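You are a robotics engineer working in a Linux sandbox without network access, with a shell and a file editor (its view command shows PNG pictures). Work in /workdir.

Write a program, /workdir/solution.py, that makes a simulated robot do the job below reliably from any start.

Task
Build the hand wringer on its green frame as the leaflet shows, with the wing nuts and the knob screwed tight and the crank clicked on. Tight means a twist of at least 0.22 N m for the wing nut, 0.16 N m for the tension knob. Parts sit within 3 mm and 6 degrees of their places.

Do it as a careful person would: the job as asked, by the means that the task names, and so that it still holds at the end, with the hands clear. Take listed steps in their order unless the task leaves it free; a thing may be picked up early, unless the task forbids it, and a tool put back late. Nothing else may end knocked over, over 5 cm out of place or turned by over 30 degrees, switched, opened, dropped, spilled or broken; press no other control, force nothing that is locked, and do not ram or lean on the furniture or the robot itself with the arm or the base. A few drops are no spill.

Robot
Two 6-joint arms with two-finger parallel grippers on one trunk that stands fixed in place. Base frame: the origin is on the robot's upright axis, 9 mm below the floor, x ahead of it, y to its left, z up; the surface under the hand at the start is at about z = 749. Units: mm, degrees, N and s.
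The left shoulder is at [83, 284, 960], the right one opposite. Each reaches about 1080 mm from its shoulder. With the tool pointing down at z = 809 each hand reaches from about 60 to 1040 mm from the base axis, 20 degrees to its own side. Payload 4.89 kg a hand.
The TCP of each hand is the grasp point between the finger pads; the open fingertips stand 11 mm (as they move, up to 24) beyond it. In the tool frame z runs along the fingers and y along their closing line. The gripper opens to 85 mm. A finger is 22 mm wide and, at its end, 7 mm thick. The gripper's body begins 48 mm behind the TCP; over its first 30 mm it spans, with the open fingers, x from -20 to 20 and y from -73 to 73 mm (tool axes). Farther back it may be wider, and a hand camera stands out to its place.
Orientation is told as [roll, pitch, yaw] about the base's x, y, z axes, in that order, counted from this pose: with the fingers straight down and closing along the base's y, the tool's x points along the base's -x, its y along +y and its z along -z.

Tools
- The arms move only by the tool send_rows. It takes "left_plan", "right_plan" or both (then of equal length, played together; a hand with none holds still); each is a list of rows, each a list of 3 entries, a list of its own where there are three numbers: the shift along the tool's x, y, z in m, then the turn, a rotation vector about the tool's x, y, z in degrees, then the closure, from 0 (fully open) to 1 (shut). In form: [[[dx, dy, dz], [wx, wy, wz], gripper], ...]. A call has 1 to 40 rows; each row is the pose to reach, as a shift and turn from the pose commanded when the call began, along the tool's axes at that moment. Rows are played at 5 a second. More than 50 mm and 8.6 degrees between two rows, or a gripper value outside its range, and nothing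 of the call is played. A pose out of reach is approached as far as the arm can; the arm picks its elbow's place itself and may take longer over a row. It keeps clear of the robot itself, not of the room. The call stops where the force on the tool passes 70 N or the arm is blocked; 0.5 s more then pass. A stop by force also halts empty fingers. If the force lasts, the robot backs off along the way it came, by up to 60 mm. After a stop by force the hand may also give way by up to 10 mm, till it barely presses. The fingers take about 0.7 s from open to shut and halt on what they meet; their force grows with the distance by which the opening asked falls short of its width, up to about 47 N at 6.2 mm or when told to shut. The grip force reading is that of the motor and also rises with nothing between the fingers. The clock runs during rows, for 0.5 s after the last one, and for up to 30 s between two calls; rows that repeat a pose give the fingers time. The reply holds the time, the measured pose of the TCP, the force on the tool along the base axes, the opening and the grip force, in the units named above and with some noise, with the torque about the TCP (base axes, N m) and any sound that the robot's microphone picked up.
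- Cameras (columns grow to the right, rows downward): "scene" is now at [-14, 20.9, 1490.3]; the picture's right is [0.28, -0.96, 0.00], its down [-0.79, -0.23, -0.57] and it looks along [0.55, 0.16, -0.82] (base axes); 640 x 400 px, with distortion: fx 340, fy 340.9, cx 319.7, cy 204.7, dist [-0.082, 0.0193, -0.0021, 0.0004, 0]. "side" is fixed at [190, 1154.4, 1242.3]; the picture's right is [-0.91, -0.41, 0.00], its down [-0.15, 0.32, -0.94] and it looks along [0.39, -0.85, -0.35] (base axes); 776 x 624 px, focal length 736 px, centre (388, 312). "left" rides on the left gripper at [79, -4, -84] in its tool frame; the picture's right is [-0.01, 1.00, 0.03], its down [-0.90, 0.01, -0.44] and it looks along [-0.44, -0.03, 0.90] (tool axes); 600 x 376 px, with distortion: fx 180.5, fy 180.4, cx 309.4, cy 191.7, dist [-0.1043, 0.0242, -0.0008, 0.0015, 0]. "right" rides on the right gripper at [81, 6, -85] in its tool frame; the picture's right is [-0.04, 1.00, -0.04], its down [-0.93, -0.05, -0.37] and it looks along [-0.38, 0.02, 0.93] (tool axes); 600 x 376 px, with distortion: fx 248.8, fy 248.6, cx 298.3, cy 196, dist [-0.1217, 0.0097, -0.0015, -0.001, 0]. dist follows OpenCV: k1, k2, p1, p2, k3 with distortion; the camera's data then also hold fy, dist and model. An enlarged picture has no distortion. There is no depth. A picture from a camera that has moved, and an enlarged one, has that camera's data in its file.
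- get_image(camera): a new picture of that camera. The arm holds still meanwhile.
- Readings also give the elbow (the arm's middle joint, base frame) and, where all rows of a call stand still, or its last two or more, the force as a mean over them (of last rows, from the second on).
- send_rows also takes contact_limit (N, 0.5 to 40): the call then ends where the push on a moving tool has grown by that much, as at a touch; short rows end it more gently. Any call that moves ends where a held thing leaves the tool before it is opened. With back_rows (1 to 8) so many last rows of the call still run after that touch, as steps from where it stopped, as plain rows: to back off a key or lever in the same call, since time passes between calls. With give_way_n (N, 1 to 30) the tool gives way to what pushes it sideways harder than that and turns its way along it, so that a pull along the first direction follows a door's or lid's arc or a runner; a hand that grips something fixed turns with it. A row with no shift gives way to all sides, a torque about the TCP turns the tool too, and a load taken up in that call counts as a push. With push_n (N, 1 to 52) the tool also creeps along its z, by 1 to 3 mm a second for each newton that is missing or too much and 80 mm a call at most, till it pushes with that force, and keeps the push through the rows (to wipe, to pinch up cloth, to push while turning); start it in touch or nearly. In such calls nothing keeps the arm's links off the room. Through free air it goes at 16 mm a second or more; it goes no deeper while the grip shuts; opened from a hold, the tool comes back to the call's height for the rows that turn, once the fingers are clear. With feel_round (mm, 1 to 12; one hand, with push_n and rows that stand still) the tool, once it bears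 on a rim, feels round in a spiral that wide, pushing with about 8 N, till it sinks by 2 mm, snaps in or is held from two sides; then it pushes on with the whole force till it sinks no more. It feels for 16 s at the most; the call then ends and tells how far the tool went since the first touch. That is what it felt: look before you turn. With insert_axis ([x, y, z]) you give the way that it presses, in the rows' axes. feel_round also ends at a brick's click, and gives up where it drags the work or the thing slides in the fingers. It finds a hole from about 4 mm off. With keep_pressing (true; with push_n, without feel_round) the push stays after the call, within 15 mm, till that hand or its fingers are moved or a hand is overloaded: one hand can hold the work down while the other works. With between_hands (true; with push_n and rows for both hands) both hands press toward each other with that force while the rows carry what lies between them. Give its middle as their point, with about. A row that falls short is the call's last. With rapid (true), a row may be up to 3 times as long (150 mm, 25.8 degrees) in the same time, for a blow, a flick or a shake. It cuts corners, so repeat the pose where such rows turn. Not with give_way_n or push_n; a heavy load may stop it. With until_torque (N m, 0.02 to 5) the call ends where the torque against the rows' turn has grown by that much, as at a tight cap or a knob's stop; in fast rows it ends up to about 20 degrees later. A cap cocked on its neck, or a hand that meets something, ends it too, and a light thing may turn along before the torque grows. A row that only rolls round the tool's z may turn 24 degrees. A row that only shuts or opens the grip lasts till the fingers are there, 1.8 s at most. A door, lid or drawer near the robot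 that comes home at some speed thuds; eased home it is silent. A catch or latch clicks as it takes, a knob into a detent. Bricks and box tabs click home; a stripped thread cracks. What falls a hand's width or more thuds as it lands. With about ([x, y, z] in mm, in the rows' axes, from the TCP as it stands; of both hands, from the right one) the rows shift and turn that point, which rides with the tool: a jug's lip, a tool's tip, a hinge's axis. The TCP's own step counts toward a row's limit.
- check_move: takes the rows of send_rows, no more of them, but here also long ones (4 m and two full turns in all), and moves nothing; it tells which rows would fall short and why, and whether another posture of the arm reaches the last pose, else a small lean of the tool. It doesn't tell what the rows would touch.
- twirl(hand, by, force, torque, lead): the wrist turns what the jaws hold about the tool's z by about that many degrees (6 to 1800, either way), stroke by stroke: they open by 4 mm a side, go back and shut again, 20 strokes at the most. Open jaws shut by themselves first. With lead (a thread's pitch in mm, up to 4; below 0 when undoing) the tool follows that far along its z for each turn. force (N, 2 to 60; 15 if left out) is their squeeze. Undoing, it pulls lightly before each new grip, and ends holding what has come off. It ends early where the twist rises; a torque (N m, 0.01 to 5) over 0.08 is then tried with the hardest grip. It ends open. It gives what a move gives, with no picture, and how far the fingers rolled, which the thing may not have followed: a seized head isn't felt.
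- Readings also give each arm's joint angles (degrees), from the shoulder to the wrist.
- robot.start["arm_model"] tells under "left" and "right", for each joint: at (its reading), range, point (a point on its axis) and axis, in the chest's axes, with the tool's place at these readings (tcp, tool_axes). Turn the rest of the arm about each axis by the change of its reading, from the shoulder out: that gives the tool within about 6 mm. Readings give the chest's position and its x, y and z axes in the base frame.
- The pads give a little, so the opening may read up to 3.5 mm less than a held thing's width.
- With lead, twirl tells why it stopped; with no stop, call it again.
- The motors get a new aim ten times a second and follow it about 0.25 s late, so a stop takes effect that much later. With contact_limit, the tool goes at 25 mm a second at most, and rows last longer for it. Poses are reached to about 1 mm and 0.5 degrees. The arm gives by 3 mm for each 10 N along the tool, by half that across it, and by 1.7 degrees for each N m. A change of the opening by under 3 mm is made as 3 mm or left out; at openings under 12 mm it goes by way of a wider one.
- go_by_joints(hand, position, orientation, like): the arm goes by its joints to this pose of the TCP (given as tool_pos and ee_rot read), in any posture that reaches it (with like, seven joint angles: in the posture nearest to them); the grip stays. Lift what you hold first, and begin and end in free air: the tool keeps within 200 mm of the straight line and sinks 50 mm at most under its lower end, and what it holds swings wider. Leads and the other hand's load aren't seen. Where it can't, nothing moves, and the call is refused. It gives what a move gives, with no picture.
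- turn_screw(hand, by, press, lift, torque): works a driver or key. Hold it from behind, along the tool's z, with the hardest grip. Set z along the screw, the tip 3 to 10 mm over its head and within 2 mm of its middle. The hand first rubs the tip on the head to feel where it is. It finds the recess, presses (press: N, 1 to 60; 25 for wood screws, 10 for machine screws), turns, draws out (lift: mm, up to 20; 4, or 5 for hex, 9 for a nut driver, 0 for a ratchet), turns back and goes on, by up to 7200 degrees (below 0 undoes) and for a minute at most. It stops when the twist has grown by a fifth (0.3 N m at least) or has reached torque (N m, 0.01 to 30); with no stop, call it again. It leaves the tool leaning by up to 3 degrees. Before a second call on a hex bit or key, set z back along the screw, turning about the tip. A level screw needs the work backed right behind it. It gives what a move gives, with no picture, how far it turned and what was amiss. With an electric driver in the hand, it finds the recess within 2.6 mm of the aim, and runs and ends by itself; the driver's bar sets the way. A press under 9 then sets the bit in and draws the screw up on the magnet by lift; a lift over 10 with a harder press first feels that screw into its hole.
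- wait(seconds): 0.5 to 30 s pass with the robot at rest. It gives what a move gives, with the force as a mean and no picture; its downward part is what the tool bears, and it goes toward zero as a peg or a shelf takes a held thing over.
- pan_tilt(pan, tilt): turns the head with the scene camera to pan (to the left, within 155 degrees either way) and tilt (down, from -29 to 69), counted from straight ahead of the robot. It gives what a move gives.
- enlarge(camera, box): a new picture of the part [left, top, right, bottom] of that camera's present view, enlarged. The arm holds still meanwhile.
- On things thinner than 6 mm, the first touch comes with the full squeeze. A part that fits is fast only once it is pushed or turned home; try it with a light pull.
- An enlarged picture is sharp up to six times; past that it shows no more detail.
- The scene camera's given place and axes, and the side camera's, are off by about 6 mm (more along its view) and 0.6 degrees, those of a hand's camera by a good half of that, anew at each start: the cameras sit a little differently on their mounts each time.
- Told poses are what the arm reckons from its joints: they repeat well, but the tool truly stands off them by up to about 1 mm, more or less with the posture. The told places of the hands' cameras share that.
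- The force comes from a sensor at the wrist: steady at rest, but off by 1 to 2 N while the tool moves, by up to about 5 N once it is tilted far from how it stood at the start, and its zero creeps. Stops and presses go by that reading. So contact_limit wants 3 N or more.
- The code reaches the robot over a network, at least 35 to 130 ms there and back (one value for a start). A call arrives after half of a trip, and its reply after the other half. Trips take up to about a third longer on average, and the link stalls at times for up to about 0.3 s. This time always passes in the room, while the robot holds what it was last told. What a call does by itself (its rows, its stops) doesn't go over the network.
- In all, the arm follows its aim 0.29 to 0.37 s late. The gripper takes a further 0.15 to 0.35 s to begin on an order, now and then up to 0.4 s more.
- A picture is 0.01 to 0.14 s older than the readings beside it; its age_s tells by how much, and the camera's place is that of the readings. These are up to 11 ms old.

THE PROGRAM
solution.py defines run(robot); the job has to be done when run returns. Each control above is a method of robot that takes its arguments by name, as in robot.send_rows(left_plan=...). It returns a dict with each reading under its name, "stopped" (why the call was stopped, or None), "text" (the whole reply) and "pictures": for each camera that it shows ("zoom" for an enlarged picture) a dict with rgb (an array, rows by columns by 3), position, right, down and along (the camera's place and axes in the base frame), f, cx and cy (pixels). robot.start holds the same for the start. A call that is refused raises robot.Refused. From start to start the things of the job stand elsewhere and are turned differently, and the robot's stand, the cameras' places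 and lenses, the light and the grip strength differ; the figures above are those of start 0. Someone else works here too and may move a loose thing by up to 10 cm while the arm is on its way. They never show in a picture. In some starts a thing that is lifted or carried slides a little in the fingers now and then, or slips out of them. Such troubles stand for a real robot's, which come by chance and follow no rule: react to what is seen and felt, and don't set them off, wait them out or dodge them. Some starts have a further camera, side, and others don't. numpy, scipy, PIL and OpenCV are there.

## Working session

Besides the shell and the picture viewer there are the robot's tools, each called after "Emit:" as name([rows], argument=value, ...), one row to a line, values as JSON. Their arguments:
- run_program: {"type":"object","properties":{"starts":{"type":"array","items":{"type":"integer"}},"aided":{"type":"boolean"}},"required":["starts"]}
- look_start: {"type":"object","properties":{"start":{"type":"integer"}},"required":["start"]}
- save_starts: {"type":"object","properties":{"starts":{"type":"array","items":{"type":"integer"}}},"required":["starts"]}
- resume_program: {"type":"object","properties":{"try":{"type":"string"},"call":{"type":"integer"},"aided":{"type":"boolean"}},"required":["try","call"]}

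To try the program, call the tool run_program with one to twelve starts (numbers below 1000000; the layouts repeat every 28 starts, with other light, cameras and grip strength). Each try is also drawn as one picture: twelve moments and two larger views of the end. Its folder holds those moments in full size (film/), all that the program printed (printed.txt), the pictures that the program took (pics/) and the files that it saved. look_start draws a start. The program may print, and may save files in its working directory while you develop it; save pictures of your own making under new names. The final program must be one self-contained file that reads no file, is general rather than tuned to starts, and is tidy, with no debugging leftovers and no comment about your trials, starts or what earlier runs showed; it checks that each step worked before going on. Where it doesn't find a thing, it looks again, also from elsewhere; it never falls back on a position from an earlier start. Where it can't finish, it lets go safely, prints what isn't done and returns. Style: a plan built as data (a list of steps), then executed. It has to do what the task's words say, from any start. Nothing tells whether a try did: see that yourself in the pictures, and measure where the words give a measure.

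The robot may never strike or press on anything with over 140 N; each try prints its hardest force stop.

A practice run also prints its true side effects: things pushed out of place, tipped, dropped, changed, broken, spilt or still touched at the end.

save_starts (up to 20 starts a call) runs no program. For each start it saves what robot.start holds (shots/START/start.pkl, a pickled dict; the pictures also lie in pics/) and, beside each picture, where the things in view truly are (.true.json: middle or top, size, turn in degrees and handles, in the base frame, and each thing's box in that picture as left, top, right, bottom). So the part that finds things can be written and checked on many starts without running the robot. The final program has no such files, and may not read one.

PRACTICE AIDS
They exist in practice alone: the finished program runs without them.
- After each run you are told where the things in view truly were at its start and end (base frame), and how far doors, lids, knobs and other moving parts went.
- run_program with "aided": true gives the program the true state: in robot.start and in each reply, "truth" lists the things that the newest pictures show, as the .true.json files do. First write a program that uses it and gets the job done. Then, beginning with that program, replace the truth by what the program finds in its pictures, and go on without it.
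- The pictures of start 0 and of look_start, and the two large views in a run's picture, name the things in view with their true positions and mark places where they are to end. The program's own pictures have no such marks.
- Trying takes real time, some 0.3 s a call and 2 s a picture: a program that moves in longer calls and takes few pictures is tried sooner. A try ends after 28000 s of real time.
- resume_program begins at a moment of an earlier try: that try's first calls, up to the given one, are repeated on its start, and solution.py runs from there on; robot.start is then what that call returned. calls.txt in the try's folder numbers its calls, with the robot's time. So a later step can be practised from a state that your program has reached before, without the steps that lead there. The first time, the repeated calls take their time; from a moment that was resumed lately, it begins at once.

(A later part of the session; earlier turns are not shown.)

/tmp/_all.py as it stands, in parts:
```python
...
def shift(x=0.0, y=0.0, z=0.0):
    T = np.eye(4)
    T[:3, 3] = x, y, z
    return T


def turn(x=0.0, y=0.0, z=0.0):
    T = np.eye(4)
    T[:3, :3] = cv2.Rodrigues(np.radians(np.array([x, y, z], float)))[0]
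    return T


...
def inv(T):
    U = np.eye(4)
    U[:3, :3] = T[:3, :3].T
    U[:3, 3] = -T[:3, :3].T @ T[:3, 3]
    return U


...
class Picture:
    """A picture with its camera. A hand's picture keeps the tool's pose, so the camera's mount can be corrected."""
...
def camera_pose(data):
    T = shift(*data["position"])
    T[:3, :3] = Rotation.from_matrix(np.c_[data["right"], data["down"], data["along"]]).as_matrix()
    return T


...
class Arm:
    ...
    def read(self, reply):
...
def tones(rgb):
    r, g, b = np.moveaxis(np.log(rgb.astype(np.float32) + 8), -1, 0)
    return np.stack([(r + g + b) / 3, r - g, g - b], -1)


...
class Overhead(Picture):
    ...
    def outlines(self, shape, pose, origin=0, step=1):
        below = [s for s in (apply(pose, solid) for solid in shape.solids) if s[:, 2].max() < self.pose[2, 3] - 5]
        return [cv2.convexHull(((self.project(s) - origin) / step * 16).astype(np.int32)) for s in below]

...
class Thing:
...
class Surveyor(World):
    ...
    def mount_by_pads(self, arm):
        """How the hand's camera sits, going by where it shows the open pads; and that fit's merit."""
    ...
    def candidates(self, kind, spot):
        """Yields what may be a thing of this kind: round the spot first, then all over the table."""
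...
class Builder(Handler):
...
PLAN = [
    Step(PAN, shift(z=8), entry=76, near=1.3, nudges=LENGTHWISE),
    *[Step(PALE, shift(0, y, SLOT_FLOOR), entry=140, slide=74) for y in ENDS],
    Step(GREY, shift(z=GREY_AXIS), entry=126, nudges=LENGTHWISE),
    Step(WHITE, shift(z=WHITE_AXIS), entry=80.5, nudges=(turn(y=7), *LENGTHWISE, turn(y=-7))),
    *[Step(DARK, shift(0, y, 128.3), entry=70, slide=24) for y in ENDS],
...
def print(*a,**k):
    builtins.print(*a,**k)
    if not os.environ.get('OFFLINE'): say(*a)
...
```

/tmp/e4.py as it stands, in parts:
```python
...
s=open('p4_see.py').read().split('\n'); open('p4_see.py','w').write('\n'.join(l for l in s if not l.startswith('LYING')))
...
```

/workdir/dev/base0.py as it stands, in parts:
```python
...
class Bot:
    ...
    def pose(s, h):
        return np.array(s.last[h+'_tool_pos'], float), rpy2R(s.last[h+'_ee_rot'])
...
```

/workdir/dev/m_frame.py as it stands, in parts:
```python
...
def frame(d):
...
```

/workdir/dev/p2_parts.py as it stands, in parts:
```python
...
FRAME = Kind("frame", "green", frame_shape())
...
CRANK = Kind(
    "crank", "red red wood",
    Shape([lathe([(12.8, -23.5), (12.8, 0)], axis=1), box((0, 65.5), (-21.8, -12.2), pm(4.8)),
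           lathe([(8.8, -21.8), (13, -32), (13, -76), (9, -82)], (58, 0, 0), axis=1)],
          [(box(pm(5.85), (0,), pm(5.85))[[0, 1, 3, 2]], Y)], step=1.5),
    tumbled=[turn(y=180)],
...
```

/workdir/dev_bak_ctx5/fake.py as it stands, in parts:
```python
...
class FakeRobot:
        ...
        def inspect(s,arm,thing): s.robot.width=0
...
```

View /tmp/last.png

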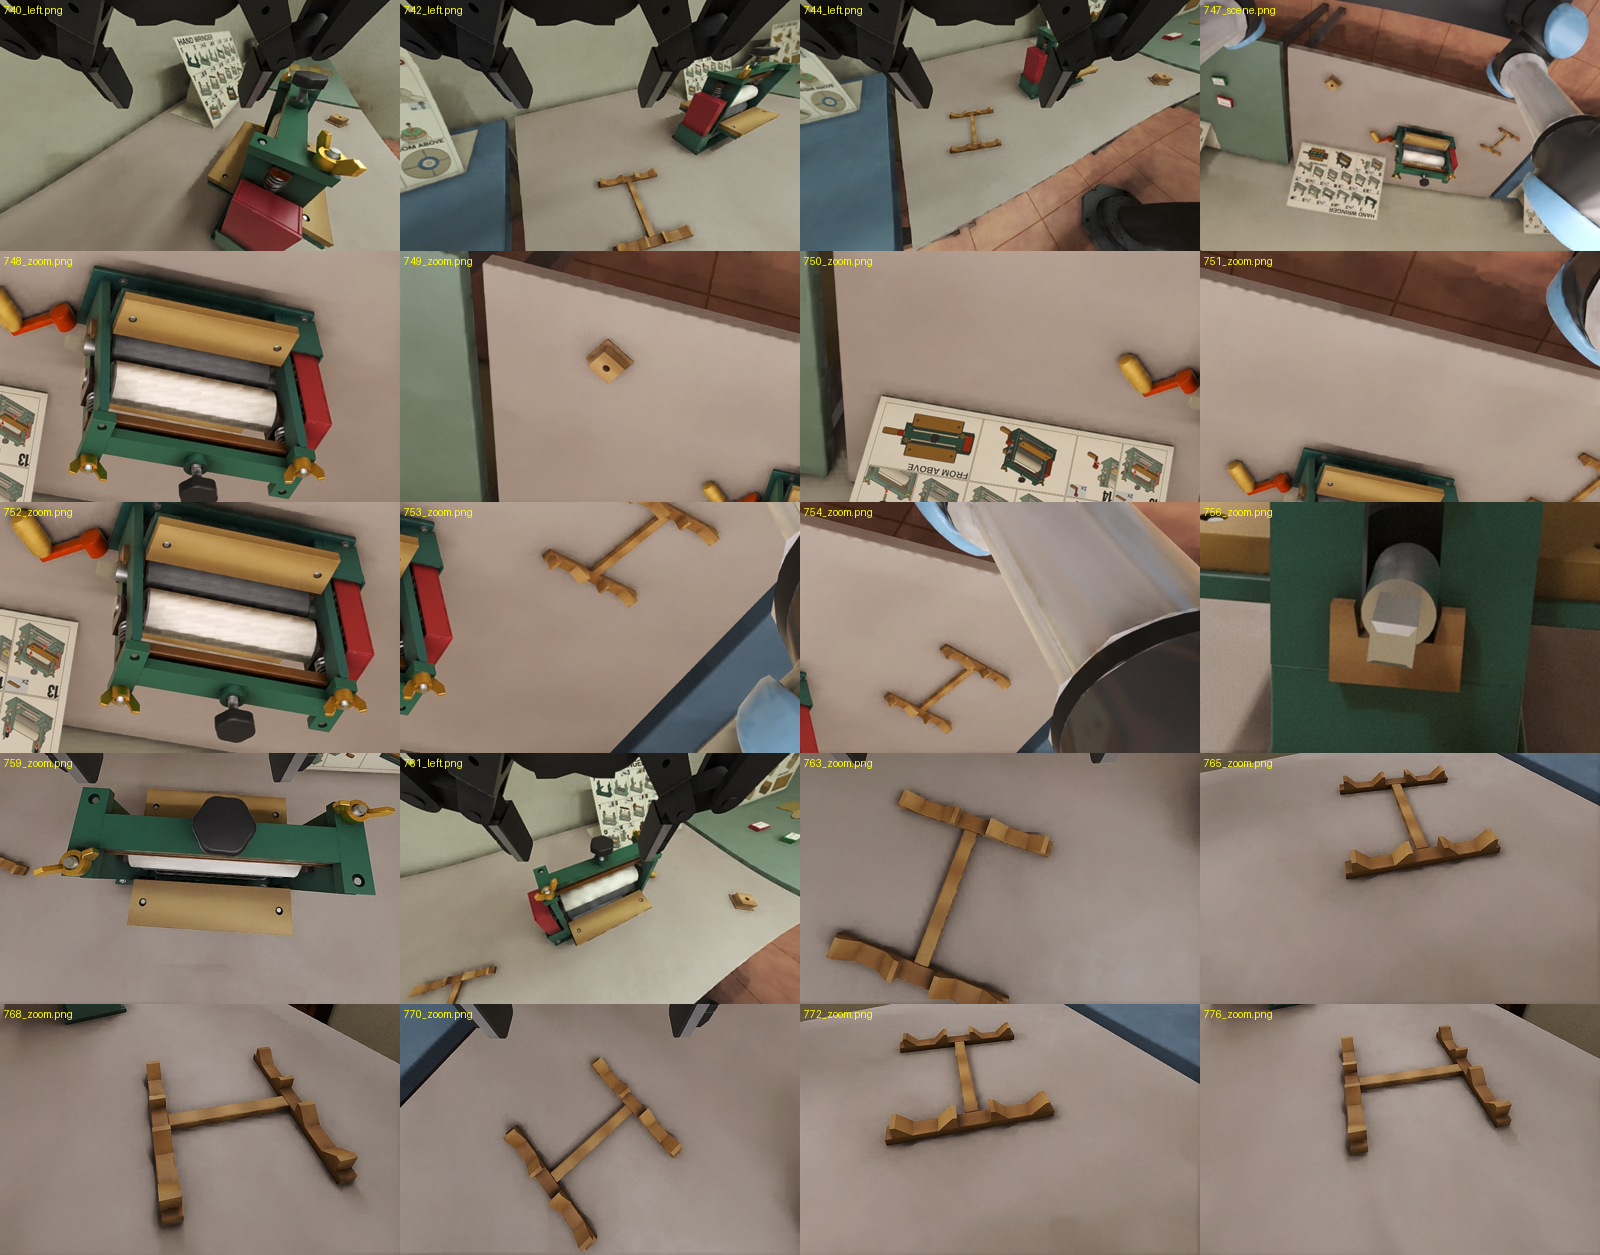

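```bash
cd /workdir/dev && cat p4_see.py
```

```text
# ---------------------------------------------------------------- finding things in pictures

PAINTS = {      # brightness, red over green and green over blue against the table's (logarithms), and their spreads
    "table": ((-0.15, 0.0, 0.0), (0.22, 0.03, 0.04)),
    "green": ((-0.55, -0.42, -0.05), (0.4, 0.17, 0.11)),
    "red": ((-0.7, 0.85, -0.05), (0.45, 0.3, 0.3)),
    "brass": ((-0.35, 0.14, 0.64), (0.35, 0.1, 0.25)),
    "wood": ((-0.35, 0.21, 0.27), (0.35, 0.115, 0.14)),
    "brown": ((-0.95, 0.25, 0.05), (0.3, 0.16, 0.12)),
    "black": ((-1.2, -0.05, -0.08), (0.35, 0.1, 0.1)),
    "steel": ((-0.3, -0.05, -0.1), (0.42, 0.07, 0.07)),
    "grey": ((-0.45, -0.07, -0.14), (0.22, 0.08, 0.07)),
    "white": ((0.2, -0.045, -0.075), (0.22, 0.07, 0.06))}


def tones(rgb):
    r, g, b = np.moveaxis(np.log(rgb.astype(np.float32) + 8), -1, 0)
    return np.stack([(r + g + b) / 3, r - g, g - b], -1)


def likeness(colours, paint):
    middle, spread = np.float32(PAINTS[paint])
    return np.exp(-0.5 * (((colours - middle) / spread) ** 2).sum(-1))


def table_top(bare, least):
    """The convex hull of the large patches of bare table that are at least so wide."""
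    patches = cv2.morphologyEx(cv2.medianBlur(bare.astype(np.uint8), 5), cv2.MORPH_OPEN, np.ones((least, least)))
    outlines = cv2.findContours(patches, cv2.RETR_EXTERNAL, cv2.CHAIN_APPROX_SIMPLE)[0]
    large = [outline for outline in outlines if cv2.contourArea(outline) >= 0.3 * max(map(cv2.contourArea, outlines))]
    top = np.zeros(bare.shape, np.uint8)
    return cv2.fillConvexPoly(top, cv2.convexHull(np.vstack(large)), 1) if large else top


class Overhead(Picture):
    """A picture redrawn as if its camera looked straight down, with maps (in percent) of paints and edge directions."""

    def __init__(self, picture, space, screens):
        eye, size = picture.pose[:3, 3], np.array([picture.width, picture.height])
        self.source, self.level, self.low, self.high = picture, space[:, 2].min(), space[:, :2].min(0), space[:, :2].max(0)
        seen = picture.on_level(box((0, 0.5, 1), (0, 0.5, 1), (0,))[:, :2] * size, self.level)
        self.grain = max(0.6, 1 / picture.scale(seen[4]))
        cast = eye + (space - eye) / np.maximum((eye[2] - space[:, 2:]) / (eye[2] - self.level), 0.3)
        low = np.maximum(cast.min(0), seen.min(0))
        high = np.maximum(np.minimum(cast.max(0), seen.max(0)), low + 30)
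        xs, ys = np.arange(low[0], high[0], self.grain), np.arange(high[1], low[1], -self.grain)
        ground = np.stack(np.broadcast_arrays(xs, ys[:, None], self.level), -1, dtype=np.float32)
        uv = np.array([picture.project(row) for row in ground], np.float32)
        super().__init__({"rgb": sample(picture.rgb, uv), "f": (eye[2] - self.level) / self.grain,
                          "cx": (eye[0] - low[0]) / self.grain, "cy": (high[1] - eye[1]) / self.grain}, shift(*eye) @ turn(x=180))
        self.open = picture.inside(uv, 2).astype(np.uint8)
        for shape, pose in screens:
            self.cover(shape, pose)
        colours = tones(cv2.GaussianBlur(self.rgb, (0, 0), 0.7))
        plain = colours[(self.open > 0) & self.within(ground) & (np.abs(colours[..., 1:] - 0.1) < 0.22).all(-1)]
        colours -= np.median(plain, axis=0) if len(plain) else 0
        like = {paint: likeness(colours, paint) for paint in PAINTS}
        rivals = 4 * like["table"] + 0.3 * np.max(list(like.values()), axis=0) + 0.01
        self.maps = {paint: like[paint] / (0.7 * like[paint] + rivals) for paint in PAINTS}
        self.top = table_top((self.open > 0) & self.within(ground) & (like["table"] > 0.07), round(12 / self.grain))
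        gx, gy = (cv2.Sobel(self.smooth, cv2.CV_32F, *order, scale=1 / 8) for order in ((1, 0), (0, 1)))
        energy = (gx * gx + gy * gy).sum(-1) + 30
        self.maps["straight"] = cv2.GaussianBlur((gx * gx - gy * gy).sum(-1) / energy, (0, 0), 1)
        self.maps["slanted"] = cv2.GaussianBlur((2 * gx * gy).sum(-1) / energy, (0, 0), 1)
        neutral = np.exp(-0.5 * (((colours[..., 1:] + 0.05) / 0.15) ** 2).sum(-1))
        self.maps["wire"] = np.maximum(self.maps["steel"], np.maximum(self.maps["black"], (1 - 30 / energy) * neutral))
        self.maps["print"] = np.clip(4 * cv2.blur(1 - 30 / energy, (round(50 / self.grain),) * 2) - 0.6, 0, 1)
        self.maps, self.smooth = {name: np.round(100 * values).astype(np.int8) for name, values in self.maps.items()}, None

    def within(self, points):
        return ((points[..., :2] >= self.low) & (points[..., :2] <= self.high)).all(-1)

    def quality(self, point):
        """How well the point shows: steep and close views are the best."""
        ray = point - self.pose[:3, 3]
        return unit(ray)[2] ** 4 * min(self.source.f[0] / np.linalg.norm(ray), 2.0)

    def outlines(self, shape, pose, origin=0, step=1):
        below = [s for s in (apply(pose, solid) for solid in shape.solids) if s[:, 2].max() < self.pose[2, 3] - 5]
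        return [cv2.convexHull(((self.project(s) - origin) / step * 16).astype(np.int32)) for s in below]

    def cover(self, shape, pose):
        """Leaves out what this shape takes up."""
        taken = np.zeros(self.open.shape, np.uint8)
        for outline in self.outlines(shape, pose):
            cv2.fillConvexPoly(taken, outline, 1, shift=4)
        self.open[cv2.dilate(taken, None, iterations=math.ceil(1.5 / self.grain)) > 0] = 0

    def blots(self, kind, most):
        """The places that look most like the kind's paint, with their strengths."""
        radius = min(kind.shape.radius, 1.5 * np.median(kind.shape.high - kind.shape.low)) / self.grain
        paint = self.maps[kind.paints.split()[0]] * np.float32(0.01) * self.open * (1 if kind in FACING else self.top)
        blur = [cv2.blur(cv2.blur(paint, (n, n)), (n, n)) for n in (2 * round(k * radius) + 1 for k in (0.35, 1.2))]
        strength, found = blur[0] - 0.7 * blur[1], []
        while len(found) < most and strength.max() > 0.06:
            _, best, _, uv = cv2.minMaxLoc(strength)
            cv2.circle(strength, uv, round(radius), 0, -1)
            spot = self.on_level(uv, self.level + apply(kind.faces[0], kind.shape.centre)[2])[0]
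            if self.within(spot):
                found.append((best, spot))
        return found

    def stencils(self, kind, pose, origin, step, size):
        """What the maps should hold where the thing has this pose."""
        paints = kind.paints.split()
        layers = {name: np.zeros((size, size), np.float32) for name in paints + ["open", "straight", "slanted"]}
        for k, outline in enumerate(self.outlines(kind.shape, pose, origin, step)):
            for name in (paints[min(k, len(paints) - 1)], "open"):
                cv2.fillConvexPoly(layers[name], outline, 1, shift=4)
        body = layers["open"]
        ring = cv2.dilate(body, None, iterations=1 + math.ceil(4 / (step * self.grain))) - cv2.dilate(body, None)
        area = sum(layers[name].sum() for name in set(paints)) + 1e-6
        for name in set(paints):
            layers[name] = (layers[name] - 0.7 * ring * layers[name].sum() / (ring.sum() + 1e-6)) / area
        body /= body.sum() + 1e-6
        shape = kind.detail if self.grain < 0.7 else kind.shape
        index, outline = shape.edges_seen(apply(inv(pose), self.pose[:3, 3]), 250)
        uv = self.project(apply(pose, shape.points[index]))
        along = self.project(apply(pose, shape.points[index] + shape.along[index])) - uv
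        weight = np.linalg.norm(along, axis=1) * shape.weight[index] * np.where(outline, 1, 0.5)
        angle = 2 * np.arctan2(along[:, 1], along[:, 0])
        u, v = np.clip(np.round((uv - origin) / step).astype(int), 0, size - 1).T
        np.add.at(layers["straight"], (v, u), -np.cos(angle) * weight / weight.sum())
        np.add.at(layers["slanted"], (v, u), -np.sin(angle) * weight / weight.sum())
        return layers

    def match(self, kind, poses, reach):
        """Slides the thing up to reach over the table from each of the poses, which share their middle. Returns,
        for each, the best score (up to 1), the pose with it and the share of the thing that is in view."""
        step = max(1, round(min(kind.shape.radius / 45, reach / 10) / self.grain))
        uv = self.project(np.vstack([apply(pose, box(*zip(kind.shape.low, kind.shape.high))) for pose in poses]))
        uv, slack = np.clip(uv, -300, np.array([self.width, self.height]) + 300), math.ceil(reach / self.grain / step)
        size = math.ceil((np.ptp(uv, axis=0).max() + 12 / self.grain) / step) + 4
        corner = np.round((uv.min(0) + uv.max(0) - size * step) / 2)
        across = size + 2 * slack

        def window(image):
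            return cv2.warpAffine(image, np.c_[np.eye(2), slack * step - corner], (across * step,) * 2, flags=cv2.INTER_NEAREST)
        windows, shown, found = {}, window(self.open).astype(np.float32), []
        for pose in poses:
            layers = self.stencils(kind, pose, corner + (step - 1) / 2, step, size)
            for name in layers.keys() - windows.keys():
                windows[name] = cv2.resize(shown if name == "open" else window(self.maps[name]) * shown / 100,
                                           (across, across), interpolation=cv2.INTER_AREA)
            total = sum(cv2.matchTemplate(windows[name], layer, cv2.TM_CCORR) for name, layer in layers.items() if name != "open")
            _, score, _, (u, v) = cv2.minMaxLoc(total)
            share = (windows["open"][v:v + size, u:u + size] * layers["open"]).sum()
            mm = step / self.scale(apply(pose, kind.shape.centre))
            found.append((score / 2, shift((u - slack) * mm, (slack - v) * mm) @ pose, share))
        return found


def lying(kind, faces, spot, level):
    """The poses, all round, in which a thing may lie at the spot."""
    poses = []
    for face in faces:
        alike = sum(abs((face @ twin @ inv(face))[2, 2] - 1) < 1e-6 for twin in kind.twins)
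        count = math.ceil(360 / alike / np.clip(400 / kind.shape.radius, 4, 15))
        poses += [shift(*spot, level) @ turn(z=k * 360 / alike / count) @ face for k in range(count)]
    return [pose for pose in poses if kind not in FACING or abs(heading(pose[:3, 0])) < 35]


def refine_lying(pictures, kind, pose, reaches, screens, shake=False):
    """Fits a thing that lies on the table; a round one on its side may also have rolled."""
    spin = 0.05 if kind is SPRING else 8
    if kind.round and abs(pose[2, 2]) < 0.7:
        spread, axes = (5, 5, 0.6, spin, 0.05, 8), turn(z=heading(pose[:3, 2]))
    else:
        spread, axes = (5, 5, 0.3, 0.05, 0.05, spin), upright(pose)
    return refine(pictures, kind.shape, pose, spread, reaches, screens, axes, shake)


def rate(views, kind, pose):
    """How well the views bear out that the thing is there."""
    scores, shares = np.array([view.match(kind, [pose], 2.0)[0][::2] for view in views]).T
    weights = np.array([view.quality(apply(pose, kind.shape.centre)) for view in views]) * shares
    return min(1, shares.sum() / 0.8) * (scores @ weights) / (shares @ weights + 1e-6)


def overlap(shape, pose, other, other_pose):
    middle = apply(inv(other_pose) @ pose, [shape.solids[0].mean(0)])
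    return other.depth(middle)[0] > -2 or distance(shape, pose, other, other_pose, 1) < -3


def sightings(views, kind, faces, screens, most):
    """Poses, with their scores, in which the views may show a thing of this kind."""
    blots = [(strength * view.quality(spot) ** 0.5, spot, view) for view in views for strength, spot in view.blots(kind, most)]
    shape, found, tried = kind.shape, [], []
    near = min(shape.radius, 60)
    for _, spot, view in sorted(blots, key=lambda blot: -blot[0]):
        if len(tried) >= 2 * most or sum(np.linalg.norm(spot - other) < near for other in tried) >= 2 \
                or any(score > 0.65 and shape.depth(apply(inv(pose), [spot]))[0] > -8 for score, pose in found):
            continue
        tried.append(spot)
        matches = sorted(view.match(kind, lying(kind, faces, spot[:2], view.level), 0.7 * shape.radius + 8), key=lambda m: -m[0])
        best, first, _ = matches[0]
        rivals = [pose for score, pose, _ in matches if score > max(best - 0.06, 0.3)
                  and all(apart(pose, first @ twin)[1] > 50 for twin in kind.twins)]
        middle = apply(first, shape.centre)
        showing = [v for v in views
                   if v is not view and v.source.inside(v.source.project(middle), -near * v.source.scale(middle))[0]]
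        showing = [view] + sorted(showing, key=lambda v: -v.quality(middle))[:4]
        reach = 2 * max(view.grain, shape.radius / 45)
        for pose in [first] + rivals[:1]:
            pose, _ = refine_lying([v.source for v in showing], kind, pose, (reach + 2, reach, 2), screens)
            found.append((rate(showing, kind, pose), pose))
    return found


def search(views, wanted, known, leasts):
    """Looks for the wanted kinds (one entry a thing) among the known shapes; returns the kinds and poses found."""
    wanted, known, found = list(wanted), list(known), []
    for least in leasts:
        tries = {kind: wanted.count(kind) + 1 + (least < 0.5) + 3 * (kind is FRAME) for kind in wanted}
        rated = [(*seen, kind) for kind, most in tries.items() for seen in sightings(views, kind, kind.faces, known, most)]
        for score, pose, kind in sorted(rated, key=lambda r: -r[0]):
            if score > least - 0.06 * (kind in ROLLERS) and kind in wanted \
                    and not any(overlap(kind.shape, pose, *other) for other in known):
                wanted.remove(kind)
                known.append((kind.shape, pose))
                found.append((kind, pose))
                if score < 0.5: say("weak", kind.name, score)      # dev
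                for view in views:
                    view.cover(kind.shape, pose)
    return found


def best_pose(views, kind, guess, screens):
    """How the thing lies, on whichever face or propped up, by close views from several sides; and that fit's support."""
    shape, pictures = kind.shape, [view.source for view in views]
    middle = apply(guess, shape.centre)
    steepest = max(views, key=lambda view: view.quality(middle))
    starts = [guess]
    for face in kind.faces + kind.tumbled:
        matches = sorted(steepest.match(kind, lying(kind, [face], middle[:2], steepest.level), 25), key=lambda m: -m[0])
        for _ in range(2):
            starts += [pose for _, pose, _ in matches[:1]]
            matches = [m for m in matches if all(apart(m[1], starts[-1] @ twin)[1] > 50 for twin in kind.twins)]

    def worth(fit):
        edges = sum(evidence(picture, kind.detail, fit[0], screens) for picture in pictures)
        sunk = apply(fit[0], shape.corners)[:, 2].min() < steepest.level - 4
        return 0 if sunk else max(edges, 1) * fit[1] * rate(views, kind, fit[0]) ** 2
    flat = sorted((refine_lying(pictures, kind, start, (5, 3, 2, 1, 0.6), screens) for start in starts), key=worth)
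    ray = (steepest.pose[:3, 3] - middle) / (steepest.pose[2, 3] - middle[2])
    propped = max((refine(pictures, shape, shift(*ray * height) @ pose, (6, 6, 6, 12, 12, 12), (8, 5, 4, 3, 2, 1, 0.6), screens)
                   for pose, _ in flat[-4:] for height in (2, 10)), key=worth)
    say("  best pose", [(round(worth(f)), round(f[1], 2), round(rate(views, kind, f[0]), 2), f[0][2, :3].round(1).tolist()) for f in flat[-4:] + [propped]])      # dev
    on_the_table = apply(flat[-1][0], shape.corners)[:, 2].min() < steepest.level + kind.raised + 4
    pose, support = propped if worth(propped) > (1.4 if on_the_table else 1.15) * worth(flat[-1]) else flat[-1]
    if kind is SPRING:      # its coils tell more than its outline
        support = np.mean([promise(picture, kind.detail, inv(picture.pose) @ pose, ()) for picture in pictures]) ** 2
    return pose, support
```

```bash
cd /workdir; python3 - <<'E'
import glob
from PIL import Image,ImageDraw
fs=[f for f in sorted(glob.glob('runs/062_start385/pics/*.png'),key=lambda s:int(s.split('/')[-1].split('_')[0])) if int(f.split('/')[-1].split('_')[0])<740][-24:]
out=Image.new('RGB',(1600,251*6))
for k,f in enumerate(fs):
    c=Image.open(f).convert('RGB').rotate(180).resize((400,251)); ImageDraw.Draw(c).text((4,4),f.split('/')[-1],fill='yellow'); out.paste(c,(400*(k%4),251*(k//4)))
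out.save('/tmp/last.png')
E
cat dev/lib.py; cat dev/t_smoke.py; sed -n 1,60p dev/t_plan.py; cat runs/062_start385/pics/763_zoom.json
```

```text
import glob,sys,json,os
os.environ["OFFLINE"]="1"
_src=''.join(open('/workdir/dev/'+f).read() for f in open('/workdir/dev/PARTS').read().split()+['x_dev.py'])
open('/tmp/_all.py','w').write(_src)
exec(compile(_src,'/tmp/_all.py','exec'))
K={k.name:k for k in LOOSE}
def pic(d):
    p=Picture({k:d[k] for k in ('rgb','f','fy','cx','cy','dist')},d['pose'],d['tool']); p.cam=d.get('cam'); return p
def truth_things(T):
    table=np.median([t['foot_top_z'][0] for t in T if 'roller' not in t['name']]); out=[]
    for t in T:
        k=K[t['name']]; x,y,z=t['centre']
        yaw=t['yaw']+(0 if k in (GREY,WHITE,NUT,PALE,DARK) else 90)
        out.append(Thing(k,shift(x,y,table)@turn(z=yaw)@k.faces[k is NUT]))
    return table,out
def runpic(run,n,mounts):
    '''picture n of a run, with calibrated camera; mounts = [(mount,told_mount)]*2'''
    R=glob.glob(f'/workdir/runs/{run}')[0]; k=[int(l.split()[0]) for l in open(R+'/calls.txt') if l.split()[-1] in('enlarge','get_image')].index(n)
    f=[q for q in sorted(glob.glob(R+'/pics/*.png'),key=lambda q:int(q.split('/')[-1].split('_')[0])) if '/000_' not in q][k]; d=json.load(open(f[:-3]+'json')); d['rgb']=np.array(Image.open(f).convert('RGB'))
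    return d
def calpic(run,n,state,hand=None):
    '''picture n of a run with its calibrated camera'''
    st=pickle.load(open(state,'rb')); d=runpic(run,n,None)
    m,tm=st['arms'][hand or 0][:2]; tool=camera_pose(d)@inv(tm)
    return Picture(d,tool@m,tool)
def crop(p,items,pts,size=300,pad=1.3):
    uv=p.project(pts); c=(uv.min(0)+uv.max(0))/2; h=np.ptp(uv,axis=0).max()/2*pad; s=size/(2*h)
    im=draw(p,items,s,False); M=np.float32([[1,0,size/2-(c[0]+.5)*s],[0,1,size/2-(c[1]+.5)*s]])
    return cv2.warpAffine(im,M,(size,size))[::-1,::-1]
KA={k.name:k for k in list(globals().values()) if isinstance(k,Kind)}
def cases(run):
    f=open(f'/workdir/runs/{run}/cases.pkl','rb')
    while True:
        try: c=pickle.load(f)
        except EOFError: return
        c['run']=run; yield c
def casepic(c):
    p=Picture(runpic(c['run'],c['n'],None),c['cam'],c['tool'])
    return p,[(KA[n].shape,T) for n,T,s in c['things'] if s!='held']+[(gripper(round(min(max(c['gap'],0),85)),False),c['tool'])]
# offline smoke test of the survey code on a saved sweep
import sys; R=sys.argv[1]; sys.argv=['x']
exec(open('lib.py').read()); exec(open('fake.py').read())
d=pickle.load(open(R+'/sweep.pkl','rb')); w=Builder(FakeRobot(0))
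w.things=[Thing(KA[n],p,s) for n,p,s in d['things'] if n in ('frame','leaflet')]; w.frame=w.of(FRAME)[0]; before=w.of(LEAFLET)[0].pose
shots=[(pic(p),w.arms[0]) for p in d['pics'] if p['cam']!='scene']
w.place_leaflet(shots); print(apart(before,w.of(LEAFLET)[0].pose)); w.take_stock(shots); print([k.name for k in w.missing()])
t=w.of(NUT)[0]; w.things.remove(t); w.look_down=lambda *a: shots[-6:] if len(a)==3 else []
near=sorted(shots,key=lambda s:np.linalg.norm(s[0].project(t.centre)-[300,188]))
def trip(*a):
    for p,arm in near[:3]: arm.look=lambda *a: p; yield arm
w.round_trip=trip; inspected=lambda *a: None
print(w.find_again(NUT,t.centre),t.centre)
# offline planning test: python3 t_plan.py sweep.pkl...
exec(open('/workdir/dev/lib.py').read()); exec(open('/workdir/dev/fake.py').read())
_say=say; LOG=[]
def say(*a):
    if a[0]=='==': LOG.append('%s:%s%.0f'%(a[1].split()[0][:5],a[2][0],a[3])+('@%d'%a[5] if len(a)>5 and a[5] else '')+('/%d'%a[4] if 'board' in a[1] else ''))
    if a[0]=='draw out': LOG.append('(DRAW%s%d,%.1f,%d)'%(a[2][0],a[3],a[4],a[5]))
    if a[0]=='push out': LOG.append('(PUSH%s%s%s%d/%d)'%(a[2][0],a[3][:2].round(),a[4][:2].round(1),a[5],np.linalg.norm(a[6][0])))
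    if a[0]=='relay': LOG.append('(R%s%s)'%(a[2][0],'' if a[7][2]>.99 else a[7].round(1)))
def dbg(*a): pass
Arm.look=lambda *a: None
World.screens=lambda *a: []
def refine(v,s,pose,*a): return pose,1
KA={k.name:k for k in globals().values() if isinstance(k,Kind)}
def world(f):
    d=pickle.load(open(f,'rb')); r=FakeRobot(0); w=faked(Builder)(r)
    w.things=[Thing(KA[t[0]],t[1],t[2] if len(t)>2 else 'fixed' if t[0] in ('frame','leaflet','cradle') else 'loose') for t in d['things']]; w.frame=w.of(FRAME)[0]
    w.area=np.vstack([t.corners[:,:2] for t in w.things if t.kind is not LEAFLET]); return w
if __name__=='__main__':
  for f in sys.argv[1:]:
    w=world(f); LOG.clear(); t0=time.process_time()
    for step in PLAN:
        t=time.process_time()
        try:
            getattr(w,step.put)(step)
            if step.secure==('tighten',):
                a,pa=w.way_over([t for t in w.of(step.kind,'fitted') if w.is_at(t,step)][0],w.arms); w.go(a,pa[0],53); w.go(a,pa[1]); LOG.append('T%s%.0f'%(a.name[0],np.linalg.norm(lean_and_yaw(pa[2])[0])))
            for sk in step.secure if step.kind is CRANK else (): getattr(w,sk)(step,[t for t in w.of(step.kind,'fitted') if w.is_at(t,step)][0])
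        except (Trouble,ValueError,IndexError) as e:
            LOG.append('FAIL[%s: %s]'%(step.kind.name,e))
            for a in w.arms: a.load=None
        t=time.process_time()-t
        if t>8: LOG.append('cpu%d'%t)
    _say(f.split('/')[-2],[k.name for k in w.missing()],' '.join(LOG),'|',round(time.process_time()-t0),w.robot.rows)
{"position": [649.1, 592.7, 1009.9], "right": [0.0134, 0.9997, -0.0219], "down": [0.9496, -0.0059, 0.3133], "along": [0.3131, -0.025, -0.9494], "f": 433.4, "cx": 295.7, "cy": 311.9, "age_s": 0.052}
```

View /tmp/last.png

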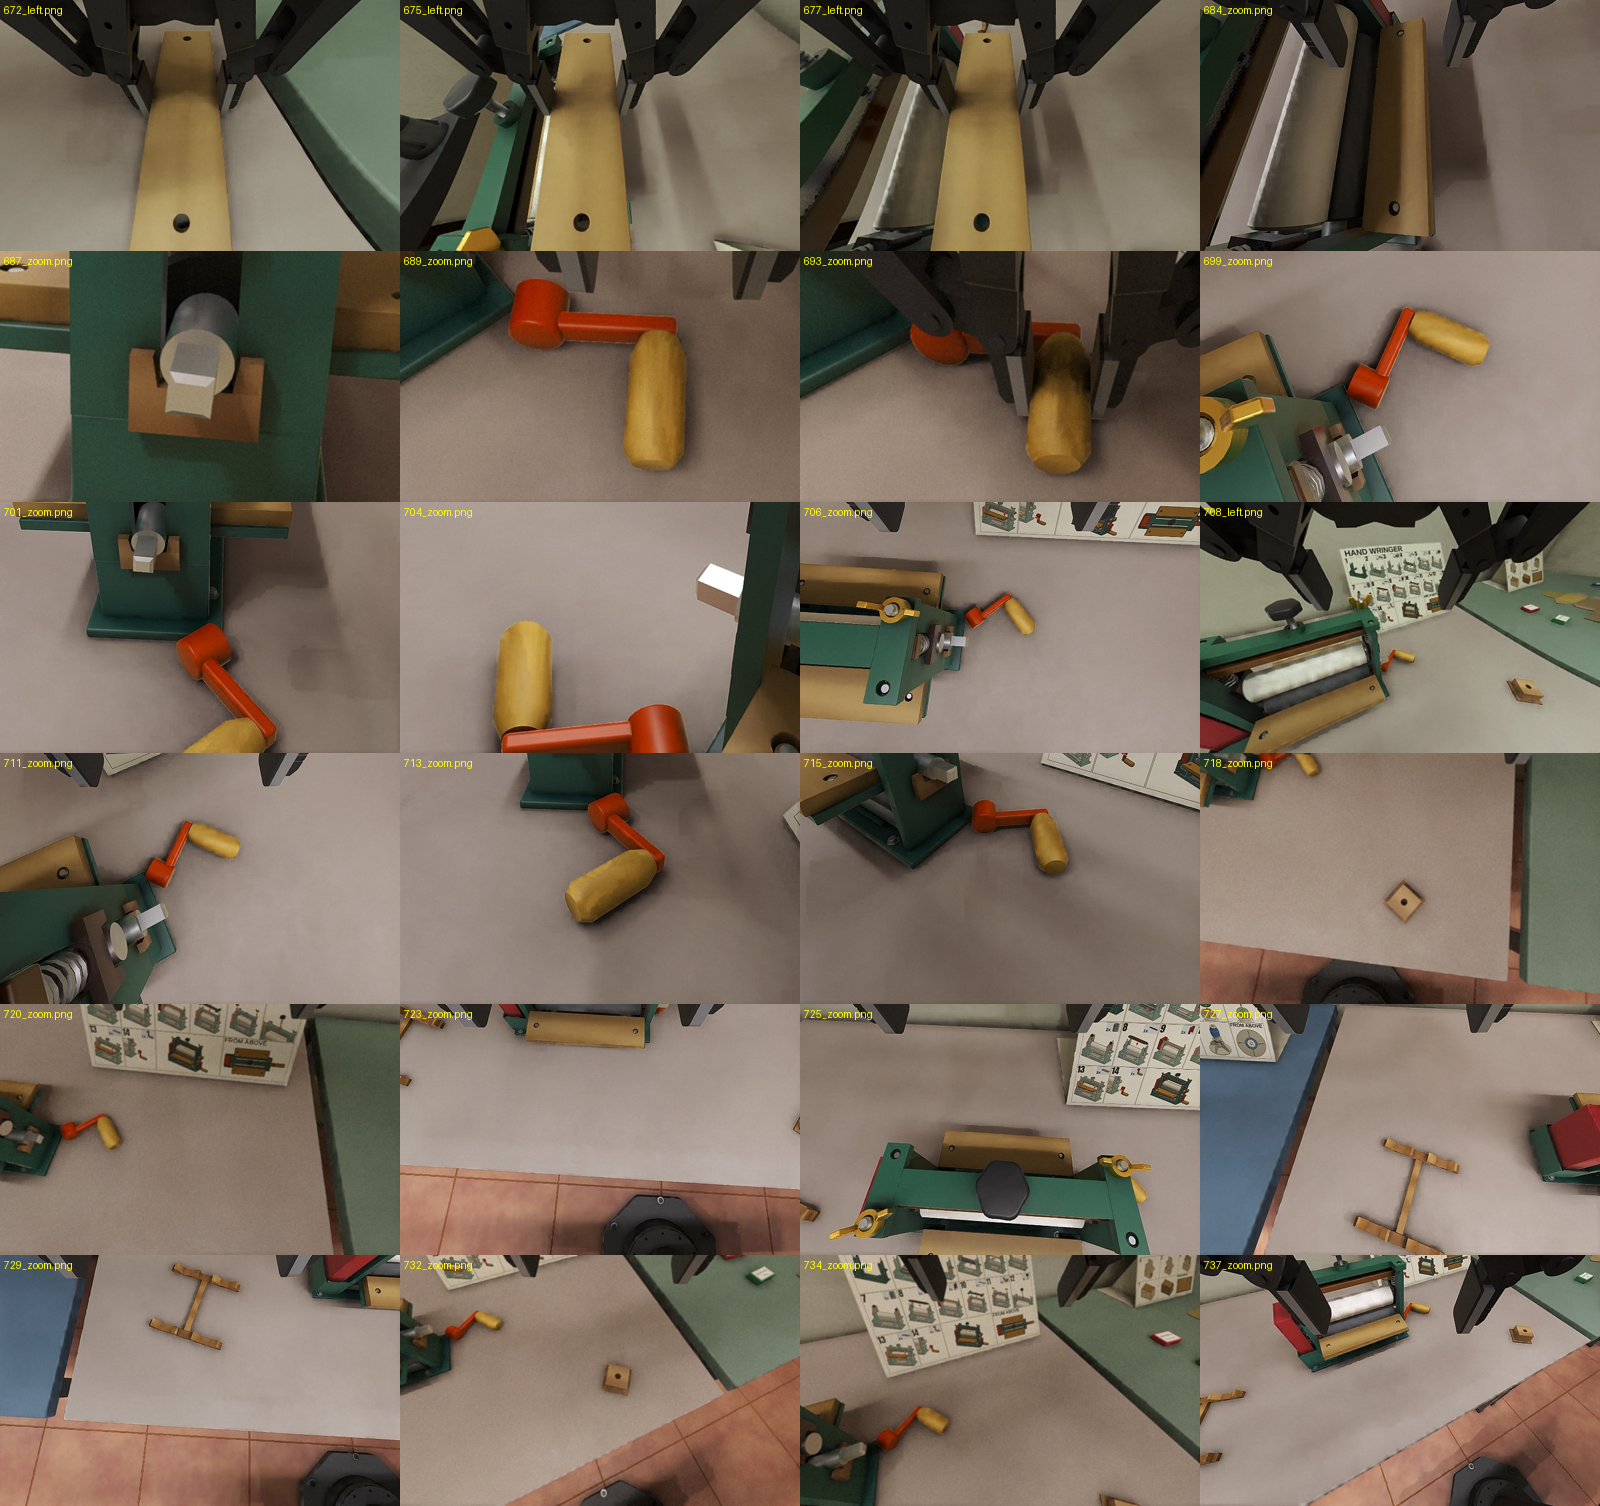

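```bash
cd /workdir/dev && cat > t_385.py <<'E'
import sys; sys.argv=['x']
exec(open('lib.py').read()); exec(open('fake.py').read())
R='/workdir/runs/062_start385/pics/'
def raw(n):
    f=glob.glob(R+'%s*.png'%n)[0]; d=json.load(open(f[:-3]+'json')); d['rgb']=np.array(Image.open(f).convert('RGB')); return d
st=pickle.load(open('/workdir/shots/385/start.pkl','rb'))
class Rb:
    start=st
    def get_image(s,camera): return {'pictures':{camera:raw('708_')}}
w=Builder(Rb()); arm=w.arms[0]; arm.mount,_=w.mount_by_pads(arm)
def P(n):
    d=raw('%d_'%n); tool=camera_pose(d)@inv(arm.told_mount); return Picture(d,tool@arm.mount,tool)
w.frame=Thing(FRAME,shift(699.3,242.5,748)@turn(z=-4),'fixed'); w.things=[w.frame]
for s in PLAN[:-1]: w.things.append(Thing(s.kind,w.frame.pose@s.seat,'fitted'))
w.look_down=lambda *a: [(P(706 if len(a)==3 else 708),arm)]
def trip(*a):
    for n in (711,713,715): arm.look=lambda *a: P(n); yield arm
w.round_trip=trip; VIEWS=[]
def inspected(w,views,*a): VIEWS[:]=views
t=next(w.candidates(CRANK,np.array([700,60,760.]))); w.things.append(t); print('sure',w.inspect(t))
for v in VIEWS:
    c=tones(cv2.GaussianBlur(v.rgb,(0,0),0.7)); pl=c[(v.open>0)&(np.abs(c[...,1:]-0.1)<0.22).all(-1)]; c=c-np.median(pl,0)
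    for k,o in enumerate(v.outlines(CRANK.shape,t.pose)):
        m=cv2.fillConvexPoly(np.zeros(v.open.shape,np.uint8),o,1,shift=4)>0
        print(k,np.median(c[m],0),np.median(v.rgb[m],0),{p:int(v.maps[p][m].mean()) for p in v.maps if p in ('red','wood','brass','brown','vivid','ruddy')})
E
ls ../shots | tr '\n' ' '; grep -n '^    "[a-z ]*", "' p2_parts.py | cut -c1-80; grep -n "paints" p*.py | cut -c1-170; cat t_insp.py; ls t_*.py
```

```text
0 1 10 11 12 13 14 15 16 17 18 19 2 20 21 22 23 24 25 26 27 3 4 5 5000 5001 5002 5003 5004 5005 5006 5007 5008 5009 5010 5011 5012 5013 5014 5015 5016 5017 5018 5019 5020 5021 5022 5023 5024 5025 5026 5027 5028 5029 5030 5031 5032 5033 5034 5035 5036 5037 5038 5039 5040 5041 5042 5043 5044 5045 5046 5047 5048 5049 5050 5051 5052 5053 5054 5055 5056 5057 5058 5059 6 7 8 9 184:    "drip pan", "steel", Shape([np.vstack([pan_outline(0, 0), pan_outline(0,
193:    "pale bearing block", "wood", Shape(bearing_solids(), step=1.0),
198:    "dark bearing block", "brown",
204:    "coil spring", "wire", Shape([lathe([(9, 1), (9, 27)])], [rim(6.8, (0, 0
210:    "grey roller", "grey steel", Shape(roller_solids() + [lathe([(6.3, -139)
216:    "pressure bar", "brown", Shape([box(pm(14.8), pm(98.4), (0, 12))] + mirr
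221:    "gear guard", "red",
229:    "top bridge", "green",
237:    "wing nut", "brass", Shape(nut_solids(), [rim(3.9, (0, 0, 0), side=-1), 
245:    "tension knob", "black steel", Shape(knob_solids(), step=1.0),
252:    "feed board", "wood", Shape([box(pm(26), pm(97), (0, 12))], [rim(4.25, (
258:    "crank", "red red wood",
269:    "wooden stand", "wood", Shape([box(pm(26), pm(26), (0, 3.3)), box(pm(20)
p2_parts.py:149:    paints: str                   # of its solids, in order; the last one is for all the rest
p4_see.py:38:    """A picture redrawn as if its camera looked straight down, with maps (in percent) of paints and edge directions."""
p4_see.py:94:        paint = self.maps[kind.paints.split()[0]] * np.float32(0.01) * self.open * (1 if kind in FACING else self.top)
p4_see.py:107:        paints = kind.paints.split()
p4_see.py:108:        layers = {name: np.zeros((size, size), np.float32) for name in paints + ["open", "straight", "slanted"]}
p4_see.py:110:            for name in (paints[min(k, len(paints) - 1)], "open"):
p4_see.py:114:        area = sum(layers[name].sum() for name in set(paints)) + 1e-6
p4_see.py:115:        for name in set(paints):
p5b_survey.py:242:                if t is not but and t.state not in ("held", "unsure") and (paint in t.kind.paints or t.kind in FACING)]
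p5b_survey.py:251:            for known in (self.backdrop(), self.backdrop(paint=kind.paints.split()[0])):
import sys; ARG=sys.argv[1:]; sys.argv=['x']
exec(open('/workdir/dev/lib.py').read())
def all_insp(pat,kind):
    for f in sorted(glob.glob('/workdir/runs/%s/inspect.pkl'%pat)):
        h=open(f,'rb')
        while True:
            try: c=pickle.load(h)
            except EOFError: break
            if kind in c['kind']: c['run']=f.split('/')[-2]; yield c
for c in all_insp(ARG[0],ARG[1]):
    kind=KA[c['kind']]; frame=[T for n,T,s in c['things'] if n=='frame'][0]; table=frame[2,3]
    g=Thing(kind,c['guess']); r=kind.shape.radius+30
    space=box(pm(r),pm(r),(0,max(40,np.ptp(g.corners[:,2]))))+[*g.centre[:2],table]
    pics=[pic(d) for d in c['pics']]
    views=[Overhead(p,space,[(UPPER_FRAME,frame),(gripper(85,False),p.tool)]) for p in pics]
    back=[(UPPER_FRAME if n=='frame' else KA[n].shape,T) for n,T,s in c['things'] if s not in('held','lost','unsure')]
    pose,sup=best_pose(views,kind,c['guess'],back)
    print(c['run'],c['n'],'was',c['after'][2,:3],round(apply(c['after'],kind.shape.corners)[:,2].min()-table,1),'now',pose[2,:3],round(apply(pose,kind.shape.corners)[:,2].min()-table,1),round(sup,2))
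t_273.py
t_385.py
t_after.py
t_bias.py
t_cal.py
t_cases.py
t_col.py
t_crank.py
t_crop.py
t_draw.py
t_grip.py
t_guide.py
t_ik.py
t_insp.py
t_leaf.py
t_maps.py
t_near.py
t_plan.py
t_route.py
t_see0.py
t_see1.py
t_see2.py
t_show.py
t_smoke.py
t_stable.py
t_stock.py
t_tumble.py
t_wall.py
t_wall2.py
t_x.py
```

Emit:
save_starts(starts=[385])

```text
shots/385: start.pkl, pics/000_scene.true.json, pics/000_right.true.json, pics/000_left.true.json, pics/000_side.true.json
```

```bash
cd /workdir/dev; python3 t_385.py 2>&1 | cut -c1-260; cat t_stock.py; cat t_col.py
```

```text
pads left 0.87 [-3.72  2.08  1.56 -0.13  0.35  0.34]
 sightings crank [(np.float64(0.46), [716.0, 61.0]), (np.float64(0.46), [716.0, 61.0]), (np.float64(0.31), [487.0, -131.0]), (np.float64(0.19), [881.0, 55.0]), (np.float64(0.17), [785.0, 303.0])]
  best pose [(0, np.float64(0.27), np.float64(0.14), [0.0, 0.0, -1.0]), (0, np.float64(0.31), np.float64(0.14), [-0.0, 0.0, -1.0]), (99, np.float64(0.92), np.float64(0.42), [-0.0, 0.0, 1.0]), (101, np.float64(0.92), np.float64(0.43), [-0.0, 0.0, 1.0]), (99, np
 inspect crank 0.92 0.43 [715.96  60.85 761.05] [-0.  0.  1.] 
sure 0.0
0 [-1.15  1.04  1.18] [157.  44.   3.] {'red': 19, 'brass': 3, 'wood': 8, 'brown': 1}
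1 [-0.88  0.97  0.94] [170.  51.  12.] {'red': 36, 'brass': 4, 'wood': 6, 'brown': 1}
2 [-0.19  0.15  0.72] [176. 135.  57.] {'red': 1, 'brass': 97, 'wood': 13, 'brown': 0}
0 [-1.02  0.93  1.06] [122.  37.   6.] {'red': 29, 'brass': 1, 'wood': 4, 'brown': 3}
1 [-0.92  0.86  0.91] [128.  39.   8.] {'red': 25, 'brass': 15, 'wood': 3, 'brown': 1}
2 [-0.26  0.18  0.75] [139. 100.  38.] {'red': 2, 'brass': 97, 'wood': 9, 'brown': 0}
0 [-1.17  0.86  1.03] [93. 29.  4.] {'red': 23, 'brass': 1, 'wood': 5, 'brown': 4}
1 [-1.04  0.78  0.9 ] [114.  35.   6.] {'red': 26, 'brass': 16, 'wood': 1, 'brown': 0}
2 [-0.23  0.18  0.76] [139. 101.  38.] {'red': 1, 'brass': 97, 'wood': 9, 'brown': 0}
# take_stock offline from saved survey pictures: python3 t_stock.py CAMS RUNS (CAMS like cal,sweep or head)
import sys; CAMS=sys.argv[1].split(','); RS=sys.argv[2:]; sys.argv=['x']
exec(open('lib.py').read()); exec(open('fake.py').read())
for R in RS:
    d=pickle.load(open(R+'/sweep.pkl','rb')); w=Builder(FakeRobot(0))
    w.things=[Thing(KA[n],p,s) for n,p,s in d['things'] if n in ('frame','leaflet')]; w.frame=w.of(FRAME)[0]
    w.take_stock([(pic(p),w.arms[0] if p['tool'] is not None else None) for p in d['pics'] if p['cam'] in CAMS])
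    off=[(t.kind.name,round(e)) for t in w.things for e in [min([np.linalg.norm(t.centre-apply(p,t.kind.shape.centre)) for n,p,s in d['things'] if n==t.kind.name]+[999])] if e>3]
    say(R[-4:],[k.name for k in w.missing()],off)
exec(open('lib.py').read())
S={}
for run in sorted(glob.glob('../runs/01[79]_*')):
    d=pickle.load(open(run+'/sweep.pkl','rb')); table,things=truth_things(d['truth'])
    C=np.array([t.centre for t in things]); space=box((C[:,0].min()-30,C[:,0].max()+60),(C[:,1].min()-30,C[:,1].max()+30),(table,table+110))
    for dd in d['pics']:
        if dd['cam'] not in('left','right','sweep'): continue
        p=pic(dd); v=Overhead(p,space,[(gripper(85,False),p.tool)])
        F=tones(cv2.GaussianBlur(v.rgb,(0,0),.7)); m=(v.maps['table']>.17)&(v.open*v.top>0)
        if m.sum()<5000: continue
        T=np.median(F[m],0)
        for t in things:
            if not p.inside(p.project(t.corners),3).all(): continue
            best=max((refine([p],t.kind.shape,shift(*t.centre)@turn(z=a)@shift(*-t.centre)@t.pose,(5,5,.5,.05,.05,3),(6,4,3,2)) for a in ((0,180,90) if t.kind in(NUT,GUARD,GREY,WHITE,PALE,DARK) else (0,))),key=lambda r:r[1])
            if best[1]<.6: continue
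            m=np.zeros(v.open.shape,np.uint8)
            for o in v.outlines(t.kind.shape,best[0])[:1 if t.kind in(GREY,WHITE) else None]: cv2.fillConvexPoly(m,o,1,shift=4)
            px=F[(cv2.erode(m,None)>0)&(v.open>0)]
            if len(px)>20: S.setdefault(t.kind.name,[]).append((T,px[np.random.randint(len(px),size=200)]))
pickle.dump(S,open('/tmp/col.pkl','wb'))
print('table',np.mean([x[0] for x in S['feed board']],0),np.std([x[0] for x in S['feed board']],0))
for k,v in S.items():
    T=np.array([x[0] for x in v]); M=np.array([np.median(x[1],0) for x in v])
    slope=[np.polyfit(T[:,i],M[:,i],1)[0] for i in range(3)]
    R=np.vstack([x[1]-x[0] for x in v])
    print(f'{k:20s}',len(v),'slope',np.array(slope),'sd abs',M.std(0),'sd rel',(M-T).std(0),'sd .6',(M-.6*T).std(0)[1:],'| px',np.median(R,0),(np.percentile(R,90,0)-np.percentile(R,10,0))/2.56)
```

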